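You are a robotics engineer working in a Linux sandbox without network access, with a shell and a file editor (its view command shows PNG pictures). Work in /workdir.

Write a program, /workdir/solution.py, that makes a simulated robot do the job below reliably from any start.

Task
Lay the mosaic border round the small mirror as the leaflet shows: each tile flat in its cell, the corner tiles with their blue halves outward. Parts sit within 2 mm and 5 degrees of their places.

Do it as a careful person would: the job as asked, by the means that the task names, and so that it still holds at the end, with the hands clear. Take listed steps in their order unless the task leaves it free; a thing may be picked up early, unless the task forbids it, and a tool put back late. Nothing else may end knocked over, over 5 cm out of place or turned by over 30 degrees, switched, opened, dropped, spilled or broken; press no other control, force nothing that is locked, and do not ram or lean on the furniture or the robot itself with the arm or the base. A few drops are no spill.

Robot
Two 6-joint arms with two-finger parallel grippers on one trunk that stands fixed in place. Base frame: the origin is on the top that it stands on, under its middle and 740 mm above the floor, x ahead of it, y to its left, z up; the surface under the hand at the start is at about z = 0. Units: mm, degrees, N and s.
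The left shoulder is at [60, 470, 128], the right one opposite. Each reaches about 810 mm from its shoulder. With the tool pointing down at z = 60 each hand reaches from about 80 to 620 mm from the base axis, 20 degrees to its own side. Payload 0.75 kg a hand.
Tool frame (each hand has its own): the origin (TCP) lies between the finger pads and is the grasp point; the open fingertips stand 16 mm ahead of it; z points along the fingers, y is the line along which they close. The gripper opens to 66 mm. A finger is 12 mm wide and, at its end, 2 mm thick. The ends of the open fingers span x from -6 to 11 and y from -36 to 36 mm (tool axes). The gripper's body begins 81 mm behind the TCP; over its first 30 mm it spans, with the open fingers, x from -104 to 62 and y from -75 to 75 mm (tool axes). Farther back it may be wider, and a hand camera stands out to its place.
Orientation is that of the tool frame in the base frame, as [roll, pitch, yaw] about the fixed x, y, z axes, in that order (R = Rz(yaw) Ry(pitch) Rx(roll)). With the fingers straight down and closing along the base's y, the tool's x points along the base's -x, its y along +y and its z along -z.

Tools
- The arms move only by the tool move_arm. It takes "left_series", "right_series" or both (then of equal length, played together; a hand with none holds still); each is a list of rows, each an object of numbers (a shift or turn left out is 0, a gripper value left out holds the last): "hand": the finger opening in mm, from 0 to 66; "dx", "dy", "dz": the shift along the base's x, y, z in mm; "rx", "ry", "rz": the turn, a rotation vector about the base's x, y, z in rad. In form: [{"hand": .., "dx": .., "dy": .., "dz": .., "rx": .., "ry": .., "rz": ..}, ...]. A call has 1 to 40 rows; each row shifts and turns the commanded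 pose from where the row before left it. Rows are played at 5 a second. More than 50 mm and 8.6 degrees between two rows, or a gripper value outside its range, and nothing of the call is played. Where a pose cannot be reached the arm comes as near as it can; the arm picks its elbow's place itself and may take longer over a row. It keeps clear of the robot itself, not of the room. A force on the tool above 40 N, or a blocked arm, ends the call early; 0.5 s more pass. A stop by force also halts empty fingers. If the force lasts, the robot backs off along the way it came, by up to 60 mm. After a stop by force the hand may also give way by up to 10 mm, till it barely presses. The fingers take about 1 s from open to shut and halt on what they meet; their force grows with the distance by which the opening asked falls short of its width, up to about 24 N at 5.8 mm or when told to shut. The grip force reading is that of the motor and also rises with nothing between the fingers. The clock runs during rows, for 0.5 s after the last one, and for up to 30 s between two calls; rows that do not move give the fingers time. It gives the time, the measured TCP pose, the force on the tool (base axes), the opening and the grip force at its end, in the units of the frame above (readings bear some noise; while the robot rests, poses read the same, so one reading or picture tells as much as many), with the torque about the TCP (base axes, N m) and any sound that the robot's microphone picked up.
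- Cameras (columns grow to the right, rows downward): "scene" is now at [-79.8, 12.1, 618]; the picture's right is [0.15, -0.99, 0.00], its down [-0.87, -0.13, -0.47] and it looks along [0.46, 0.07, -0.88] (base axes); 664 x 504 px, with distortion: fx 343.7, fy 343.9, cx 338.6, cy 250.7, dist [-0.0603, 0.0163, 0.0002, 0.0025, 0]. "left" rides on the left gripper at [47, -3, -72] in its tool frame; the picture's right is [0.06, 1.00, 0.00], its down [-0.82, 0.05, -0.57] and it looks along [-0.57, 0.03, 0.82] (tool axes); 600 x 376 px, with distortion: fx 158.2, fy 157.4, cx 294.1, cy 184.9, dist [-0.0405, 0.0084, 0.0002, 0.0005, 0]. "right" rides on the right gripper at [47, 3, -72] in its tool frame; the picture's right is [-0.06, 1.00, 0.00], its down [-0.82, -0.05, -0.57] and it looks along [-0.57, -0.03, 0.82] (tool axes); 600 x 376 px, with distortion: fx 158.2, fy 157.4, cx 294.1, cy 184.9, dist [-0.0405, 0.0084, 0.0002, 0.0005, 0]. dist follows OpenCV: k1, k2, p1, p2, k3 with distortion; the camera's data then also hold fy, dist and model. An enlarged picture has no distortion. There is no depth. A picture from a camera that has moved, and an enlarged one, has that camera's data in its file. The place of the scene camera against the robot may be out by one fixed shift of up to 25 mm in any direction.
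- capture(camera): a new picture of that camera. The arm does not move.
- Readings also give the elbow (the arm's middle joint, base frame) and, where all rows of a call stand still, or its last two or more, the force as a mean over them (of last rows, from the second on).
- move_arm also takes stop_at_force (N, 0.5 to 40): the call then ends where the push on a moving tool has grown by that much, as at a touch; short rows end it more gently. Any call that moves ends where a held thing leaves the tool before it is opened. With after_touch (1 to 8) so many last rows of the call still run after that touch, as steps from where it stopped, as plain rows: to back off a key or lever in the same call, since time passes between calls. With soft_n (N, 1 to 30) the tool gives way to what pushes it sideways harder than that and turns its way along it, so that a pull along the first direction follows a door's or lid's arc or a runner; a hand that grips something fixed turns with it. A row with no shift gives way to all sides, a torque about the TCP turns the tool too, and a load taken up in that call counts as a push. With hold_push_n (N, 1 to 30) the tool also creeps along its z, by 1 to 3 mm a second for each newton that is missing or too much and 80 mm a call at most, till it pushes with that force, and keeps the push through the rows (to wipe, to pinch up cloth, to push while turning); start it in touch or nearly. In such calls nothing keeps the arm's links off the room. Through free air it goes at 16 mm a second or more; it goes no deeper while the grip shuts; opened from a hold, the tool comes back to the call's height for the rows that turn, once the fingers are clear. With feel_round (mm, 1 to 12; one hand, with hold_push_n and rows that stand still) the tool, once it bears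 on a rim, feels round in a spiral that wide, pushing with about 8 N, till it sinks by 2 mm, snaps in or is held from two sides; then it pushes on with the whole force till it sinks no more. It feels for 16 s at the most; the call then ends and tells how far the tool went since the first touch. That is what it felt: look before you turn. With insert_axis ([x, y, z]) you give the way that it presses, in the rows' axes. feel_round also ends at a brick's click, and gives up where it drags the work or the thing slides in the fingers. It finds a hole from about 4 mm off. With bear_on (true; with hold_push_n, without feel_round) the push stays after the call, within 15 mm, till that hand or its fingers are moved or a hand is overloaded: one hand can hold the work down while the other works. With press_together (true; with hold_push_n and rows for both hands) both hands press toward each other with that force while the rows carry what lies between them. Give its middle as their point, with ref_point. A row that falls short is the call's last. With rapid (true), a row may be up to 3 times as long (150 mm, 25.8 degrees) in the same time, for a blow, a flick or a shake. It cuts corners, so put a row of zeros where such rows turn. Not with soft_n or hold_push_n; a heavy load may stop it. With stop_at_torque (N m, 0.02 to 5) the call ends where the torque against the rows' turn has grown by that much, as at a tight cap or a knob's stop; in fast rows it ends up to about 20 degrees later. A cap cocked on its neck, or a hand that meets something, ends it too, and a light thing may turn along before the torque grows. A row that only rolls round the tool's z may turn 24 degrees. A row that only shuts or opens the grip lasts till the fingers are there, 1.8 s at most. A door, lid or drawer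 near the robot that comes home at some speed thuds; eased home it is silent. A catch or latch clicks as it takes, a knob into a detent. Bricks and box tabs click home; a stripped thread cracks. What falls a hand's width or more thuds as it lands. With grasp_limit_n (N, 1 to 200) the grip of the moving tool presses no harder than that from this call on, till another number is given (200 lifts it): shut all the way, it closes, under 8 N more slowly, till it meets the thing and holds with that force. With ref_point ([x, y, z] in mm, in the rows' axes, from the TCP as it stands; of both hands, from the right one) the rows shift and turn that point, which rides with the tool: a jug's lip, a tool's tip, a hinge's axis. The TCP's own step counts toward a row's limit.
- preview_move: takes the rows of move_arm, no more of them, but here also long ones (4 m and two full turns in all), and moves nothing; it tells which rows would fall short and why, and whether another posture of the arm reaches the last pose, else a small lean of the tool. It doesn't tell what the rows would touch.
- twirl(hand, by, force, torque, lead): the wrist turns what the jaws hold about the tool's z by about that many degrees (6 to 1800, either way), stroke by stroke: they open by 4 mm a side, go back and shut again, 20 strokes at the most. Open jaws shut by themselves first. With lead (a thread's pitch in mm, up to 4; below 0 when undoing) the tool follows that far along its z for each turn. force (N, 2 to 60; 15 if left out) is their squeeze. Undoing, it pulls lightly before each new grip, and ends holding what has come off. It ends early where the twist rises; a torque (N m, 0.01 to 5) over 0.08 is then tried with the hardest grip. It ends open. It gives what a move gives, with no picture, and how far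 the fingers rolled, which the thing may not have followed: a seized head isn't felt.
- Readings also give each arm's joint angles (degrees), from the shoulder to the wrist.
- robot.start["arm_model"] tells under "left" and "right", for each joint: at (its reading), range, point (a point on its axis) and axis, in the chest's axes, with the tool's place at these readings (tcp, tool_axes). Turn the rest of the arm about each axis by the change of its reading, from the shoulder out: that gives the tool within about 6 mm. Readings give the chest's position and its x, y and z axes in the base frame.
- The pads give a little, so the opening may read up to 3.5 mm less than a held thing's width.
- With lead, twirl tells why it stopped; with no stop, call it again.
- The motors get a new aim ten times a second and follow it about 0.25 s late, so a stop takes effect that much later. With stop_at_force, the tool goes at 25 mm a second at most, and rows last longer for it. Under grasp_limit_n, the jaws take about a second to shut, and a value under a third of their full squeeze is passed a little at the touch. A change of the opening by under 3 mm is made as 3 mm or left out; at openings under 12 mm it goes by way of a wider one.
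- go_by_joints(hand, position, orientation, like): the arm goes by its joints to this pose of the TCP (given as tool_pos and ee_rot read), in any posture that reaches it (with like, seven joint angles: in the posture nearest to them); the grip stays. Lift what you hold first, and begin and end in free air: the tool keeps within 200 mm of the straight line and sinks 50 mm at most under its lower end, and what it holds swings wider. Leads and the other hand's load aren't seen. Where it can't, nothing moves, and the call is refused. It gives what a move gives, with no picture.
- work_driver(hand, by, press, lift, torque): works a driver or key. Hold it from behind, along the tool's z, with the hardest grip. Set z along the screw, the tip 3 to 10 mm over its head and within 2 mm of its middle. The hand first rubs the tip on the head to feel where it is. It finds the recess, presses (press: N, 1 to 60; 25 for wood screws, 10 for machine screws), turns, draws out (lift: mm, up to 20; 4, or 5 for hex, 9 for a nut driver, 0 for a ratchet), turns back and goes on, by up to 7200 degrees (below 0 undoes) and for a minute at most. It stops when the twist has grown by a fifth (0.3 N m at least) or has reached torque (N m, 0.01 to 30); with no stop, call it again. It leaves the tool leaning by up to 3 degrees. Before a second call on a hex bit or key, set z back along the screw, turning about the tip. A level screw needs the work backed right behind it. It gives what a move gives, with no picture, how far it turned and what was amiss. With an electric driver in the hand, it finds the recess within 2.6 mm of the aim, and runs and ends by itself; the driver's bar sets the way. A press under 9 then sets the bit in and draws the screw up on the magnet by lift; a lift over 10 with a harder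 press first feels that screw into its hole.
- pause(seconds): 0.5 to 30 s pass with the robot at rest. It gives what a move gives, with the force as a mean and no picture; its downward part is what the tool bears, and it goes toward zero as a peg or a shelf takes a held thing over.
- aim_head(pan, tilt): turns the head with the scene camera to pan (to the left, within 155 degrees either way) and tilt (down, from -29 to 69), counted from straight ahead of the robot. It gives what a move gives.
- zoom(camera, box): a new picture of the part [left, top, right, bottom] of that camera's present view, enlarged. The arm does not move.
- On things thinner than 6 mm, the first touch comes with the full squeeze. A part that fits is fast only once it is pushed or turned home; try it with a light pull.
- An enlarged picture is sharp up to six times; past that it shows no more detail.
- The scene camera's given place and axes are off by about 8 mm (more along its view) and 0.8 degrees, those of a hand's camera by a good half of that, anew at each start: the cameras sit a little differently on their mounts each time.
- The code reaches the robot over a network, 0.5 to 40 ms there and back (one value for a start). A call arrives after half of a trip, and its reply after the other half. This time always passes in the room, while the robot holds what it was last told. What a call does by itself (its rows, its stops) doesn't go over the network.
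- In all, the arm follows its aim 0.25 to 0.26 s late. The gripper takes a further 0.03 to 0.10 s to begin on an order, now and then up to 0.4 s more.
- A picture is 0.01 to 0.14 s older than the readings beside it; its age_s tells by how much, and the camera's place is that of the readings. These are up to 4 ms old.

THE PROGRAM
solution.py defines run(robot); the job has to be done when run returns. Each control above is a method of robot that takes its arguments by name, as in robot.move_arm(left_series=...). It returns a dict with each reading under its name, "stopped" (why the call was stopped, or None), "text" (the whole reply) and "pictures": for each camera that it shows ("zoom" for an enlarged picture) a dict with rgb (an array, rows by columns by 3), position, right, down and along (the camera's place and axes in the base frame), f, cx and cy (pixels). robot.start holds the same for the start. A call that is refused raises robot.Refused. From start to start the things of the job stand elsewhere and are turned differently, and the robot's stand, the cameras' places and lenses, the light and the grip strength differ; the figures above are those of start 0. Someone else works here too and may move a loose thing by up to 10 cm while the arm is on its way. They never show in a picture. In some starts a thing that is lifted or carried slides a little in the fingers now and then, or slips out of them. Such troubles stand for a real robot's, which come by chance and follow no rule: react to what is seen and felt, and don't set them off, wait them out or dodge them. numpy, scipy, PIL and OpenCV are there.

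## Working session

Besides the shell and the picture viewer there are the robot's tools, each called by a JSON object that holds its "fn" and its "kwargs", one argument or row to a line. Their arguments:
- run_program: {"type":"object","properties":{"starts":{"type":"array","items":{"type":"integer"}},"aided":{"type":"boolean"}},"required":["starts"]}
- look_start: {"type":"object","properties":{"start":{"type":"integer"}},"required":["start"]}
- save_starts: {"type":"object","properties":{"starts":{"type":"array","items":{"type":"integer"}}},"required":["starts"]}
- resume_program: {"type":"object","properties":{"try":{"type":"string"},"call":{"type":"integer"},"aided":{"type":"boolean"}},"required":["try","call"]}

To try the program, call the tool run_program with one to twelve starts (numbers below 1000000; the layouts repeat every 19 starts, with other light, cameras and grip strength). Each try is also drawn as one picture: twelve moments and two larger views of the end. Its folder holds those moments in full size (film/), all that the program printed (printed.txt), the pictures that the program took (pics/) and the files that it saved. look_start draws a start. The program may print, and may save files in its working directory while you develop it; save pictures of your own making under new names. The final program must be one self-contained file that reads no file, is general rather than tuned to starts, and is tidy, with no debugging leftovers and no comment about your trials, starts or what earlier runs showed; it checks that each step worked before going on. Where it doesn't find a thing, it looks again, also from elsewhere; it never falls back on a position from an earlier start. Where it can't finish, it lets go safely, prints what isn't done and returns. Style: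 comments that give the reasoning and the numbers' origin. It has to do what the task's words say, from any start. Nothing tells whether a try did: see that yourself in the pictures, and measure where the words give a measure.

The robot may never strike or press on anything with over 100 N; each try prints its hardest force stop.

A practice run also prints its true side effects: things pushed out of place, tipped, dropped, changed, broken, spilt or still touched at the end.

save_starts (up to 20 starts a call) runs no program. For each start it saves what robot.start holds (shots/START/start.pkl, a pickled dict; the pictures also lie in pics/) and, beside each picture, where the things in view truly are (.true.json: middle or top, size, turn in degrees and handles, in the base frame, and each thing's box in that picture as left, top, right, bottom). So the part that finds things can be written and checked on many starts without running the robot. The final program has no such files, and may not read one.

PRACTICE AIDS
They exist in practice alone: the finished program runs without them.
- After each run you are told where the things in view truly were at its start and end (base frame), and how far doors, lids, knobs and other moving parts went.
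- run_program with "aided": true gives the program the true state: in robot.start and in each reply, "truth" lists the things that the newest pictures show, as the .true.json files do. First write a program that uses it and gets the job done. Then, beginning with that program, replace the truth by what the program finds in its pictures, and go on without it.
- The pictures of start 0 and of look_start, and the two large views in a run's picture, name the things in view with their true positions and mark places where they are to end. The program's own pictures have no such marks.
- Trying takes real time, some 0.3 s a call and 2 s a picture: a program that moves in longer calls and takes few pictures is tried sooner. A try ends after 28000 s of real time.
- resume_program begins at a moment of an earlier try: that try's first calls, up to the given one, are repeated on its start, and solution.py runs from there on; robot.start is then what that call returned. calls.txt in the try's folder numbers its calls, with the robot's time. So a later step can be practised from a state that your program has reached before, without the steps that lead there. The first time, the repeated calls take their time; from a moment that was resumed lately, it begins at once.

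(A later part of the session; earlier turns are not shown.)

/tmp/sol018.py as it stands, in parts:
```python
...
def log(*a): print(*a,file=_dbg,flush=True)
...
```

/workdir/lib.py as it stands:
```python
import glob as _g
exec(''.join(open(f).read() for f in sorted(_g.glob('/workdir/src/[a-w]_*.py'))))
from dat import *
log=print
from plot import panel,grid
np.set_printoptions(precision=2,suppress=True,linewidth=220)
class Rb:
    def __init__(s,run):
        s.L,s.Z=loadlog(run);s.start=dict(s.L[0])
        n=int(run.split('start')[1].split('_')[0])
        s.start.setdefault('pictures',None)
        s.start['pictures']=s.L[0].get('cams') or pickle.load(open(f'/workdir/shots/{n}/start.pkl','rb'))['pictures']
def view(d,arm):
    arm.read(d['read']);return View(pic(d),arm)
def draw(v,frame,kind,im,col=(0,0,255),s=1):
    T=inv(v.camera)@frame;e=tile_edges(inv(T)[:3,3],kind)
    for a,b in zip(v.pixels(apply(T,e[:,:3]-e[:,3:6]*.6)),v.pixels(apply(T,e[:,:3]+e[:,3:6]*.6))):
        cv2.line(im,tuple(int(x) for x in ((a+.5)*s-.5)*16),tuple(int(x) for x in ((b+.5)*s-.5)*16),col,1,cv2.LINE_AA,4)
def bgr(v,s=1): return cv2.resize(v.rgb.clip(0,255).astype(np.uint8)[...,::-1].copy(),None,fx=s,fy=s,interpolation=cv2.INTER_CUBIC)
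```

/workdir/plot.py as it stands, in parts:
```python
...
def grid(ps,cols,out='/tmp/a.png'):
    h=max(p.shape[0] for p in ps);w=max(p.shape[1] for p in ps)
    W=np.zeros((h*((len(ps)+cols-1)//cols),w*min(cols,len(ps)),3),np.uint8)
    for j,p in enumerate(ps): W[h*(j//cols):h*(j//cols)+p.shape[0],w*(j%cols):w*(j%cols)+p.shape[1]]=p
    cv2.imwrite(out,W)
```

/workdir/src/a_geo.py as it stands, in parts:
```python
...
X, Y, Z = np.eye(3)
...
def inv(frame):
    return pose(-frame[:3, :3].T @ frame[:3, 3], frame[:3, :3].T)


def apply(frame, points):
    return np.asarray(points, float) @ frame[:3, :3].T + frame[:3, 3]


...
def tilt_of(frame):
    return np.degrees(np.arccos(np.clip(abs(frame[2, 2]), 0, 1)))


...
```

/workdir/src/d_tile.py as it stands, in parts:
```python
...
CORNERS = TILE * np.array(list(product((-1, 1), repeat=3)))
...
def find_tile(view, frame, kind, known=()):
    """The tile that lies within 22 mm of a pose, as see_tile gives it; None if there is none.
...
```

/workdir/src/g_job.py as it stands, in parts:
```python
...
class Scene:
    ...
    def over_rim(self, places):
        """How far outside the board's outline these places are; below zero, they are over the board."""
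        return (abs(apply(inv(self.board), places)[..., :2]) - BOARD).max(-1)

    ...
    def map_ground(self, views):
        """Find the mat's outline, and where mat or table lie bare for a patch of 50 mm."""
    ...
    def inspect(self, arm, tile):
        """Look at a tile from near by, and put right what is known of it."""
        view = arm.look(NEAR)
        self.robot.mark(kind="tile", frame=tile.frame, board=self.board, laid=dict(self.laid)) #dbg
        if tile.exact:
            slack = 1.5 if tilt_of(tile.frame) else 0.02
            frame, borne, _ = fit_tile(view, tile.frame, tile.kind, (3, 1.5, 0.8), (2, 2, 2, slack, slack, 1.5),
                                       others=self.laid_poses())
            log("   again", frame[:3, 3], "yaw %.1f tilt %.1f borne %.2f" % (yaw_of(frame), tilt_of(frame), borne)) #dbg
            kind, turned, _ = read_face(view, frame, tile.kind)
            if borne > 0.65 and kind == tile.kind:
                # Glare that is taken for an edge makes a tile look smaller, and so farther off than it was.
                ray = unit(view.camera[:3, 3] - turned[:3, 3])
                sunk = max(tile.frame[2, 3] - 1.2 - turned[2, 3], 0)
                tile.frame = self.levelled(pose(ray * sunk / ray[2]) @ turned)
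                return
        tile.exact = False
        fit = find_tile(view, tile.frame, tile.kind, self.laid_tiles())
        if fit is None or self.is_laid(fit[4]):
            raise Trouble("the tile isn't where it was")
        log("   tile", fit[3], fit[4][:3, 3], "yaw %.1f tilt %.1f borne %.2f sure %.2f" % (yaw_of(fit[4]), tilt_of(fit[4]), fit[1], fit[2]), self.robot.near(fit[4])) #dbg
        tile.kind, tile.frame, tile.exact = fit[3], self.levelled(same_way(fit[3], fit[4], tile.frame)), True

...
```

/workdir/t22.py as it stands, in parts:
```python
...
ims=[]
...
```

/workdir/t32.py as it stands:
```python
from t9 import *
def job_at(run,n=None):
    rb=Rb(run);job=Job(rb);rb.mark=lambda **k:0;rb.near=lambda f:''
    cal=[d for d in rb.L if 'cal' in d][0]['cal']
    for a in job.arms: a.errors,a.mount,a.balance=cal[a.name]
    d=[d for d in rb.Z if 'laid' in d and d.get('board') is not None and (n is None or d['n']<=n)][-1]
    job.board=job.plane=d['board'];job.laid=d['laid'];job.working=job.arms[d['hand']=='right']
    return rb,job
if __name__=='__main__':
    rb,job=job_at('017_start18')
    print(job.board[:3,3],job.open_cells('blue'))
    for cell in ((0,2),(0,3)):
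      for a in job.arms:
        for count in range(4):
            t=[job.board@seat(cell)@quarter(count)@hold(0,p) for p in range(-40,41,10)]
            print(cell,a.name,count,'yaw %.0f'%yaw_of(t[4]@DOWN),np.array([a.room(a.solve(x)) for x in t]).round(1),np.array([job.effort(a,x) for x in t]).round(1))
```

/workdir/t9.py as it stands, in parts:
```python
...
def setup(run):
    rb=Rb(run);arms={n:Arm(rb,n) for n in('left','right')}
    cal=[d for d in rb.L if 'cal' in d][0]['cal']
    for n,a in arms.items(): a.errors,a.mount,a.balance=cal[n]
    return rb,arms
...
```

```bash
cd /workdir && sed -n '318,324p;358,380p;496,585p;676,684p' runs/020_start15/dbg.txt | grep -vE "board change|   held|   mark|   low|   lie" | cut -c1-170
```

```text
   LAID (0, 1) TRUE yellow d 1 tilt 0 z [22.0, 33.0]
yellow [348.38 335.05  16.87] call 444
  plan left 0.4 True tool yaw -19 tilt 0
   tile yellow [349.   335.92  14.26] yaw -16.7 tilt 32.4 borne 0.96 sure 1.00 TRUE yellow d 4 tilt 30 z [0.0, 27.0]
  plan left 6.2 False tool yaw 161 tilt 31
TROUBLE the tile isn't where it was call 449
yellow [131.89 159.56  16.87] call 450
   check (5, 3) [ 0.16 -0.42 -0.19] yaw -0.2 tilt 0.5 True True TRUE yellow d 3 tilt 0 z [22.0, 33.0]
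   LAID (5, 3) TRUE yellow d 4 tilt 0 z [22.0, 33.0]
yellow [349.   335.92  14.26] call 492
  plan left 6.2 False tool yaw -19 tilt 31
TROUBLE the tile isn't where it was call 494
   board [292.93  16.6   25.51] -21.0 0.2 (239, 268)
  mat [334.   5.] [650. 239.] 89.5
  loose blue [337. 227.] 3.0 TRUE blue d 3 tilt 0 z [10.0, 21.0]
  loose blue [201. 255.] 1.9 TRUE blue d 3 tilt 24 z [0.0, 21.0]
  loose blue [ 351. -287.] 3.0 TRUE blue d 148 tilt 0 z [10.0, 21.0]
  loose blue [ 428. -165.] 3.0 TRUE blue d 4 tilt 0 z [10.0, 21.0]
  loose white [422. 179.] 3.0 TRUE white d 4 tilt 0 z [10.0, 21.0]
  loose white [ 262. -283.] 2.0 TRUE blue d 206 tilt 0 z [10.0, 21.0]
  loose yellow [349. 335.] 1.3 TRUE yellow d 4 tilt 30 z [0.0, 27.0]
yellow [349.14 335.19  16.51] call 510
  plan left 0.4 True tool yaw -107 tilt 0
   tile yellow [348.77 335.35  13.27] yaw -16.5 tilt 29.5 borne 0.84 sure 1.00 TRUE yellow d 4 tilt 30 z [0.0, 27.0]
  plan left 7.7 False tool yaw 161 tilt 28
TROUBLE the tile isn't where it was call 515
   board [292.86  16.5   25.38] -20.9 0.2 (240, 263)
  mat [334.   5.] [649. 239.] 89.3
  loose blue [337. 227.] 3.0 TRUE blue d 3 tilt 0 z [10.0, 21.0]
   LAID (2, 4) TRUE blue d 2 tilt 0 z [22.0, 33.0]
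blue [201.1  255.39  16.38] call 669
  plan left 0.4 True tool yaw -73 tilt 0
   tile blue [201.78 256.61  10.42] yaw 15.9 tilt 24.8 borne 0.93 sure 1.00 TRUE blue d 2 tilt 24 z [0.0, 21.0]
  plan left 5.0 False tool yaw 106 tilt 25
TROUBLE the tile isn't where it was call 673
blue [ 350.81 -286.34   16.38] call 674
  plan right 0.4 True tool yaw 173 tilt 0
   tile blue [ 346.98 -285.35   10.32] yaw -8.7 tilt 25.3 borne 0.88 sure 0.95 TRUE blue d 149 tilt 0 z [10.0, 21.0]
  plan right 17.9 False tool yaw 81 tilt 25
TROUBLE the tile isn't where it was call 679
blue [ 427.52 -164.39   16.38] call 680
  plan right 0.2 True tool yaw 115 tilt 0
   tile blue [ 427.65 -165.03   17.25] yaw 27.7 tilt 0.7 borne 0.90 sure 1.00 TRUE blue d 4 tilt 0 z [10.0, 21.0]
   again [ 427.4 -164.8   17.2] yaw 27.4 tilt 0.0 borne 0.86
   gripped 26.8 off [0.05 0.55 1.14]
  lay (3, 0) 3
      fits 0.71 ['0.82']
      fits 0.70 ['0.73']
   down [-0.24 -0.26 -0.03 -0.8   0.    0.1 ] out 0.36 top 0.17 push -0.9
   check (3, 0) [ 0.19 -0.71 -0.46] yaw 0.4 tilt 0.5 True True TRUE blue d 3 tilt 0 z [22.0, 33.0]
   LAID (3, 0) TRUE blue d 3 tilt 0 z [22.0, 33.0]
blue [ 346.98 -285.35   10.32] call 705
  plan right 18.0 False tool yaw -99 tilt 25
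TROUBLE the tile isn't where it was call 707
blue [201.78 256.61  10.42] call 708
  plan left 5.3 False tool yaw -74 tilt 25
   tile blue [203.04 256.1    8.38] yaw 106.3 tilt 25.8 borne 0.80 sure 0.89 TRUE blue d 4 tilt 24 z [0.0, 21.0]
   again [204.4  254.69   7.12] yaw 15.4 tilt 18.0 borne 0.60
   tile blue [205.18 253.91   6.66] yaw 14.4 tilt 24.6 borne 0.75 sure 0.75 TRUE blue d 7 tilt 24 z [0.0, 21.0]
ROBOT SAYS 713 stopped in row 3 (left hand): the force on the tool passed its limit at 50 N (the readings are from after the stop); the commanded pose is now the measured
TROUBLE stopped in row 3 (left hand): the force on the tool passed its limit at 50 N (the readings are from after the stop); the commanded pose is now the measured one ca
   board [292.58  16.39  25.49] -21.0 0.3 (224, 244)
  mat [334.   5.] [650. 239.] 89.5
  loose blue [201. 255.] 1.8 TRUE blue d 3 tilt 24 z [0.0, 21.0]
  loose blue [ 351. -286.] 3.0 TRUE two-colour d 221 tilt 0 z [22.0, 33.0]
  loose white [422. 179.] 3.0 TRUE white d 4 tilt 0 z [10.0, 21.0]
  loose white [ 262. -282.] 2.0 TRUE two-colour d 231 tilt 0 z [22.0, 33.0]
blue [ 351.12 -286.41   16.49] call 732
  plan right 0.3 True tool yaw 173 tilt 0
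   tile blue [ 347.11 -285.55   10.11] yaw -8.8 tilt 22.4 borne 0.86 sure 0.97 TRUE two-colour d 220 tilt 0 z [22.0, 33.0]
  plan right 21.0 False tool yaw 81 tilt 22
TROUBLE the tile isn't where it was call 736
blue [200.86 255.45  16.49] call 737
  plan left 0.6 True tool yaw 17 tilt 0
   tile blue [201.76 257.02  10.57] yaw 15.0 tilt 22.5 borne 0.94 sure 1.00 TRUE blue d 2 tilt 24 z [0.0, 21.0]
  plan left 6.5 False tool yaw -165 tilt 22
   tile blue [202.48 257.15  14.15] yaw 15.4 tilt 0.4 borne 0.82 sure 1.00 TRUE blue d 3 tilt 24 z [0.0, 21.0]
  plan left 1.5 True tool yaw 15 tilt 10
   tile blue [201.74 257.45  11.44] yaw 17.2 tilt 28.7 borne 0.95 sure 1.00 TRUE blue d 2 tilt 24 z [0.0, 21.0]
TROUBLE the tile isn't where it was call 747
   board [292.74  16.47  25.13] -20.9 0.3 (221, 235)
  mat [335.   5.] [650. 239.] 89.3
  loose blue [201. 256.] 1.8 TRUE blue d 2 tilt 24 z [0.0, 21.0]
  loose blue [ 351. -287.] 3.0 TRUE two-colour d 221 tilt 0 z [22.0, 33.0]
  loose white [422. 179.] 3.0 TRUE white d 4 tilt 0 z [10.0, 21.0]
  loose white [ 262. -283.] 2.0 TRUE two-colour d 232 tilt 0 z [22.0, 33.0]
blue [ 350.86 -286.6    16.13] call 763
  plan right 0.3 True tool yaw 172 tilt 0
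   tile blue [ 347.31 -285.33   10.34] yaw -9.2 tilt 22.5 borne 0.86 sure 0.92 TRUE two-colour d 219 tilt 0 z [22.0, 33.0]
  plan right 23.1 False tool yaw -97 tilt 22
TROUBLE the tile isn't where it was call 767
blue [200.85 256.2   16.13] call 768
  plan left 0.6 True tool yaw -163 tilt 0
   tile blue [201.5  256.79  11.79] yaw 15.3 tilt 24.3 borne 0.97 sure 0.92 TRUE blue d 2 tilt 24 z [0.0, 21.0]
  plan left 7.0 False tool yaw -75 tilt 24
TROUBLE the tile isn't where it was call 773
   board [292.58  16.47  25.35] -20.9 0.3 (228, 241)
  mat [335.   5.] [649. 239.] 89.3
  loose blue [201. 256.] 1.9 TRUE blue d 3 tilt 24 z [0.0, 21.0]
  loose blue [ 351. -287.] 3.0 TRUE two-colour d 221 tilt 0 z [22.0, 33.0]
  loose white [422. 179.] 3.0 TRUE white d 4 tilt 0 z [10.0, 21.0]
  loose white [ 262. -283.] 2.0 TRUE two-colour d 232 tilt 0 z [22.0, 33.0]
blue [ 351.15 -286.69   16.35] call 789
   check (5, 2) [ 0.02 -0.84 -0.24] yaw 0.4 tilt 0.3 True True TRUE yellow d 34 tilt 0 z [22.0, 33.0]
   LAID (5, 2) TRUE yellow d 34 tilt 0 z [22.0, 33.0]
blue [201.34 255.59  16.35] call 893
  plan left 0.6 True tool yaw -167 tilt 0
   tile blue [201.77 257.15  11.93] yaw 15.6 tilt 24.3 borne 0.97 sure 1.00 TRUE blue d 2 tilt 24 z [0.0, 21.0]
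  plan left 7.0 False tool yaw 106 tilt 24
TROUBLE the tile isn't where it was call 898
   board [292.58  16.63  25.37] -20.9 0.2 (224, 234)
  mat [335.   4.] [648. 239.] 89.3
```

```bash
cd /workdir && cat t22.py; cat > t50.py <<'EOF'
# near views of loose tiles with find_tile's fit: t50.py run n n n
from t9 import *
rb,arms=setup(sys.argv[1]);ims=[]
for n in map(int,sys.argv[2:]):
    d=[d for d in rb.Z if d['n']<=n and d['kind']=='tile'][-1]
    v=view(d,arms[d['hand']]);im=bgr(v);draw(v,d['frame'],'blue',im,(0,255,0))
    fit=find_tile(v,d['frame'],None)
    if fit: draw(v,fit[4],fit[3],im);print(d['n'],fit[:4],fit[4][:3,3],'tilt %.1f'%tilt_of(fit[4]),fit[4][:3,2])
    cv2.putText(im,str(d['n']),(5,20),0,.6,(255,255,255));ims.append(im)
grid(ims,3)
EOF
python3 t50.py 020_start15 676 679 707 710 712 734 741 744 747; grep -n "347\.\|346\.\|348\." runs/020_start15/dbg.txt | tail -12 | cut -c1-150
```

```text
# show 'both'/'held'/'laid' views with the held tile and board as fitted in the run:  t22.py run lo hi [scale]
from t9 import *
rb,arms=setup(sys.argv[1]);lo,hi=int(sys.argv[2]),int(sys.argv[3])
ims=[]
for d in rb.Z:
    if not lo<=d['n']<=hi: continue
    a=arms[d['hand']];v=view(d,a);im=bgr(v)
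    if 'held' in d: draw(v,a.tool(v.q)@d['held'],d['tkind'],im)
    if 'board0' in d: drawb(v,d['board'],im)
    if d['kind']=='tile': draw(v,d['frame'],'teal',im)
    cv2.putText(im,'%d %s'%(d['n'],d['kind']),(5,20),0,.6,(255,255,255));ims.append(im)
print(len(ims))
grid(ims[:int(sys.argv[4]) if len(sys.argv)>4 else 9],3 if len(ims)>4 else 2)
676 (np.float64(25.99398407162935), np.float64(0.8769604397384171), np.float64(0.953125), 'blue') [ 346.98 -285.35   10.32] tilt 25.3 [ 0.41 -0.12  0.9 ]
710 (np.float64(24.491654775248982), np.float64(0.8046738982027185), np.float64(0.890625), 'blue') [203.04 256.1    8.38] tilt 25.8 [-0.42 -0.12  0.9 ]
712 (np.float64(21.002646959146887), np.float64(0.7494105225823863), np.float64(0.75), 'blue') [205.18 253.91   6.66] tilt 24.6 [-0.41 -0.05  0.91]
733 (np.float64(25.712432935534345), np.float64(0.8632791542354482), np.float64(0.96875), 'blue') [ 347.11 -285.55   10.11] tilt 22.4 [ 0.36 -0.12  0.92]
741 (np.float64(26.525481431124298), np.float64(0.8164212947226344), np.float64(1.0), 'blue') [202.48 257.15  14.15] tilt 0.4 [-0.01  0.    1.  ]
743 (np.float64(30.204465418284506), np.float64(0.9530725123024856), np.float64(1.0), 'blue') [201.74 257.45  11.44] tilt 28.7 [-0.41 -0.25  0.88]
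319:yellow [348.38 335.05  16.87] call 444
375:   tile yellow [348.77 335.35  13.27] yaw -16.5 tilt 29.5 borne 0.84 sure 1.00 TRUE yellow d 4 tilt 30 z [0.0, 27.0]
387:yellow [348.93 335.02  16.38] call 531
389:   tile yellow [348.5  335.48  13.62] yaw 72.5 tilt 32.2 borne 0.89 sure 1.00 TRUE yellow d 4 tilt 30 z [0.0, 27.0]
391:   tile yellow [348.64 335.84  13.67] yaw -16.5 tilt 31.4 borne 0.98 sure 1.00 TRUE yellow d 4 tilt 30 z [0.0, 27.0]
392:   again [348.68 335.96  14.33] yaw 73.4 tilt 31.1 borne 0.98
396:yellow [347.06 293.02  16.88] call 546
504:   tile blue [ 346.98 -285.35   10.32] yaw -8.7 tilt 25.3 borne 0.88 sure 0.95 TRUE blue d 149 tilt 0 z [10.0, 21.0]
534:blue [ 346.98 -285.35   10.32] call 705
552:   tile blue [ 347.11 -285.55   10.11] yaw -8.8 tilt 22.4 borne 0.86 sure 0.97 TRUE two-colour d 220 tilt 0 z [22.0, 33.0]
571:   tile blue [ 347.31 -285.33   10.34] yaw -9.2 tilt 22.5 borne 0.86 sure 0.92 TRUE two-colour d 219 tilt 0 z [22.0, 33.0]
587:   tile blue [ 348.66 -286.14   12.24] yaw -9.5 tilt 0.1 borne 0.72 sure 0.91 TRUE two-colour d 220 tilt 0 z [22.0, 33.0]
```

View /tmp/a.png

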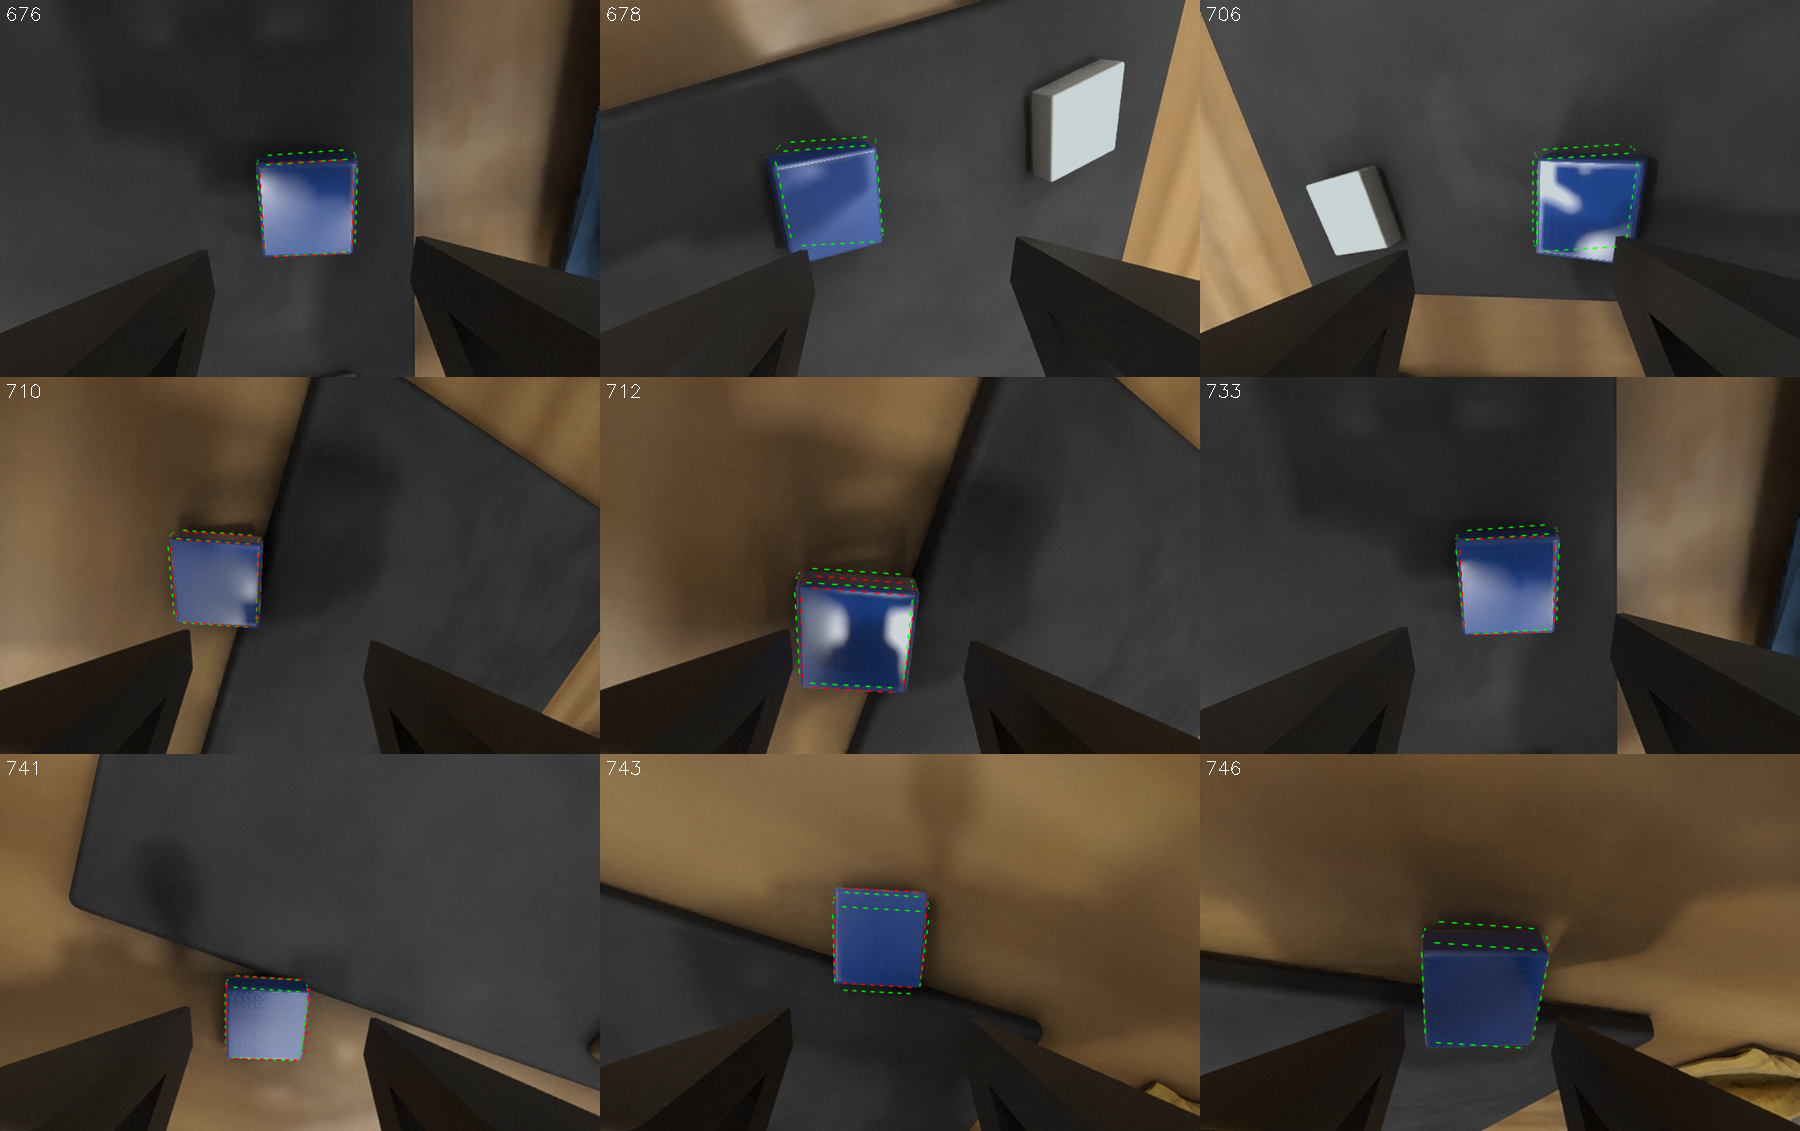

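```bash
cd /workdir && cat > t51.py <<'EOF'
from t32 import *
import os
def one(run):
    import io,contextlib
    rb,job=job_at(run,120);arms={a.name:a for a in job.arms}
    first=[d['n'] for d in rb.Z if d['kind']=='tile'][0];cal=[d['n'] for d in rb.L if 'cal' in d][0]
    job.board=[d for d in rb.Z if d['kind']=='tile'][0]['board']
    with contextlib.redirect_stdout(io.StringIO()): job.map_ground([view(d,arms[d['hand']]) for d in rb.Z if cal<d['n']<first and d['kind']=='survey'][:6])
    F,half=job.mat[0];out=[]
    for i,d in enumerate(rb.Z):
        if d['kind']=='held':
            f=rb.Z[i-1]['frame'];pts=apply(f,CORNERS) if tilt_of(f)>5 else apply(f,[-Z*5.5])
            edge=(abs(apply(inv(F),pts)[:,:2])-half[:2]+1.5).max(1)
            m=min(((pts[:,2]-10*(edge<s)).min() for s in(-3,3)),key=abs)
            if job.over_rim(f[:3,3])>0: out.append((m,tilt_of(f)>5))
    out=np.array(out)
    return '%s board z %.1f tilt %.1f | flat med %.1f %s | lean %s'%(run,job.board[2,3],tilt_of(job.board),np.median(out[out[:,1]==0,0]),np.percentile(out[out[:,1]==0,0],[0,100]).round(1),out[out[:,1]==1,0].round(1))
if __name__=='__main__':
    from multiprocessing import Pool
    for s in Pool(2).map(one,sorted(r for r in os.listdir('runs') if r[:3]>='016' and os.path.exists(f'runs/{r}/log.pkl'))): print(s)
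EOF
python3 t51.py
```

```text
016_start1 board z 26.8 tilt 0.3 | flat med 1.7 [-1.1  3.3] | lean [ 3.1  1.2  1.5 -3.3 -7.3  0.8]
016_start10 board z 23.3 tilt 0.3 | flat med -2.1 [-4.4 -0.6] | lean [-5.  -2.5 -8.9 -4.4 -8. ]
016_start12 board z 25.5 tilt 0.1 | flat med 0.4 [-0.7  0.9] | lean []
016_start18 board z 22.3 tilt 4.4 | flat med -1.5 [-3.6  0.3] | lean [-1.9 -0.5]
016_start5 board z 26.8 tilt 0.2 | flat med 0.0 [-3.   0.7] | lean [ 0.1  0.5 -7.7]
016_start7 board z 23.0 tilt 0.2 | flat med -1.9 [-3.3 -0.1] | lean [-2.1 -2.3 -1.2]
017_start10 board z 22.8 tilt 0.3 | flat med -2.4 [-4.3 -1. ] | lean [-4.9 -2.4]
017_start12 board z 25.8 tilt 0.2 | flat med 0.8 [-1.5  1.7] | lean [0.2]
017_start18 board z 22.8 tilt 4.5 | flat med 0.5 [-2.8  0.9] | lean [-1.1 -0. ]
017_start2 board z 26.2 tilt 0.3 | flat med 0.8 [-4.6  2. ] | lean [ 0.5  0.7 -0.4  0.7  0. ]
017_start4 board z 23.1 tilt 0.2 | flat med -1.3 [-4.1  0.1] | lean [-1.2  0.2]
017_start6 board z 25.1 tilt 0.1 | flat med 0.3 [-2.5  0.9] | lean [ 0.7 -0.1]
018_start11 board z 25.2 tilt 0.2 | flat med 0.5 [-3.3  2.3] | lean [1.3]
018_start13 board z 23.8 tilt 0.4 | flat med -1.1 [-2.8  0.4] | lean [ 1.3  0.8 -1.1]
018_start14 board z 23.7 tilt 0.4 | flat med -1.7 [-5.4  1. ] | lean [1.4]
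018_start18 board z 22.2 tilt 4.3 | flat med -0.0 [-3.1  1. ] | lean [-0.7  0.9]
018_start8 board z 22.7 tilt 0.2 | flat med -1.5 [-2.5 -0.2] | lean [-0.3]
018_start9 board z 25.5 tilt 0.3 | flat med 1.3 [-0.   2.6] | lean [2.6 2.7 0.1]
020_start11 board z 24.9 tilt 0.2 | flat med 0.8 [-0.9  2.1] | lean [0.9]
020_start13 board z 24.0 tilt 0.5 | flat med -1.3 [-4.4  0.6] | lean [ 1.5  1.6 -1.5 -1. ]
020_start15 board z 25.9 tilt 0.2 | flat med 1.0 [-0.4  2.3] | lean [ 0.9 -0.5 -0.  -3.5]
020_start16 board z 24.0 tilt 0.1 | flat med -0.5 [-1.   0.3] | lean [-0.3  0.7]
020_start17 board z 25.6 tilt 0.2 | flat med 1.1 [-1.8  2.5] | lean [ 1.   1.  -0.4 -0.1]
```

```bash
cd /workdir && sed -n '276,281p;377,382p;468,480p' runs/020_start16/dbg.txt | cut -c1-170; echo; sed -n '810,816p' runs/020_start13/dbg.txt | cut -c1-170; echo;  sed -n '551,562p' runs/020_start17/dbg.txt | cut -c1-170; python3 t50.py 020_start16 343 459; cp /tmp/a.png /tmp/b.png; python3 t50.py 020_start13 1062;cp /tmp/a.png /tmp/c.png; python3 t50.py 020_start17 684; python3 -c "
import cv2,numpy as np
cv2.imwrite('/tmp/a.png',np.vstack([cv2.imread('/tmp/b.png'),np.hstack([cv2.imread('/tmp/c.png'),cv2.imread('/tmp/a.png')])]))"
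```

```text
yellow [453.94 298.97  14.96] call 339
  plan left 0.3 True tool yaw -171 tilt 0
   tile yellow [455.13 300.2   12.4 ] yaw 14.7 tilt 25.8 borne 0.94 sure 1.00 TRUE yellow d 7 tilt 28 z [0.0, 26.0]
  plan left 13.3 False tool yaw 13 tilt 8
TROUBLE the tile isn't where it was call 343
yellow [203.47  98.31  14.96] call 344
   check (3, 4) [ 0.43  0.15 -0.13] yaw -0.3 tilt 0.4 True True TRUE yellow d 6 tilt 0 z [22.0, 33.0]
   LAID (3, 4) TRUE yellow d 6 tilt 0 z [22.0, 33.0]
yellow [455.13 300.2   12.4 ] call 456
  plan left 11.6 False tool yaw -166 tilt 8
TROUBLE the tile isn't where it was call 459
   board [329.1    9.47  23.69] 90.2 0.1 (216, 269)
blue [231.37 194.43  14.69] call 573
  plan left 0.2 True tool yaw -79 tilt 0
   tile blue [233.01 191.88  13.05] yaw 16.7 tilt 23.3 borne 0.77 sure 1.00 TRUE blue d 5 tilt 0 z [10.0, 21.0]
  plan left 12.7 False tool yaw -74 tilt 4
   tile blue [233.78 192.02   8.18] yaw 15.1 tilt 0.8 borne 0.74 sure 1.00 TRUE blue d 4 tilt 0 z [10.0, 21.0]
  plan left 16.8 True tool yaw -165 tilt 0
   tile blue [229.15 194.78  11.32] yaw 15.6 tilt 60.5 borne 0.73 sure 1.00 TRUE blue d 9 tilt 0 z [10.0, 21.0]
TROUBLE a place is out of reach call 580
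blue [ 412.75 -132.42   14.69] call 581
  plan right 0.5 True tool yaw 124 tilt 0
   tile blue [ 412.17 -133.05   15.37] yaw 33.0 tilt 0.6 borne 0.90 sure 1.00 TRUE blue d 5 tilt 0 z [10.0, 21.0]
   again [ 412.   -133.01   15.41] yaw 33.0 tilt 0.0 borne 0.87
   gripped 26.8 off [ 0.13 -0.61 -0.76]

white [ 155.38 -169.46   14.29] call 1057
  plan right 3.4 False tool yaw 84 tilt 0
   tile white [ 155.71 -168.31    9.44] yaw -6.7 tilt 22.6 borne 0.93 sure 1.00 TRUE two-colour d 162 tilt 0 z [22.0, 33.0]
  plan right 4.7 False tool yaw -97 tilt 23
TROUBLE the tile isn't where it was call 1062
white [ 155.71 -168.31    9.44] call 1063
  plan right 4.7 False tool yaw 83 tilt 23

  set down at [396.   300.    17.48] 0.0
blue [392.36 298.46  17.48] call 682
  plan left 0.3 True tool yaw -135 tilt 0
   tile corner [390.24 296.06  10.66] yaw -134.8 tilt 0.4 borne 0.68 sure 0.88 TRUE blue d 2 tilt 0 z [10.0, 21.0]
TROUBLE the tile is of another kind call 684
   board [335.32   7.55  25.25] 89.6 0.3 (212, 225)
  mat [336.   6.] [648. 240.] 90.0
  loose blue [392. 297.] 1.0 TRUE blue d 2 tilt 0 z [10.0, 21.0]
  loose white [440. 175.] 2.8 TRUE white d 3 tilt 0 z [10.0, 21.0]
  loose white [ 220. -299.] 2.0 TRUE two-colour d 236 tilt 0 z [22.0, 33.0]
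  loose white [302. -77.] 0.6 TRUE two-colour d 30 tilt 0 z [22.0, 33.0]
  loose white [306.  50.] 0.6 TRUE teal d 33 tilt 0 z [22.0, 33.0]
683 (np.float64(25.435773797998728), np.float64(0.6792221317726983), np.float64(0.875), 'corner') [390.24 296.06  10.66] tilt 0.4 [0.01 0.   1.  ]
```

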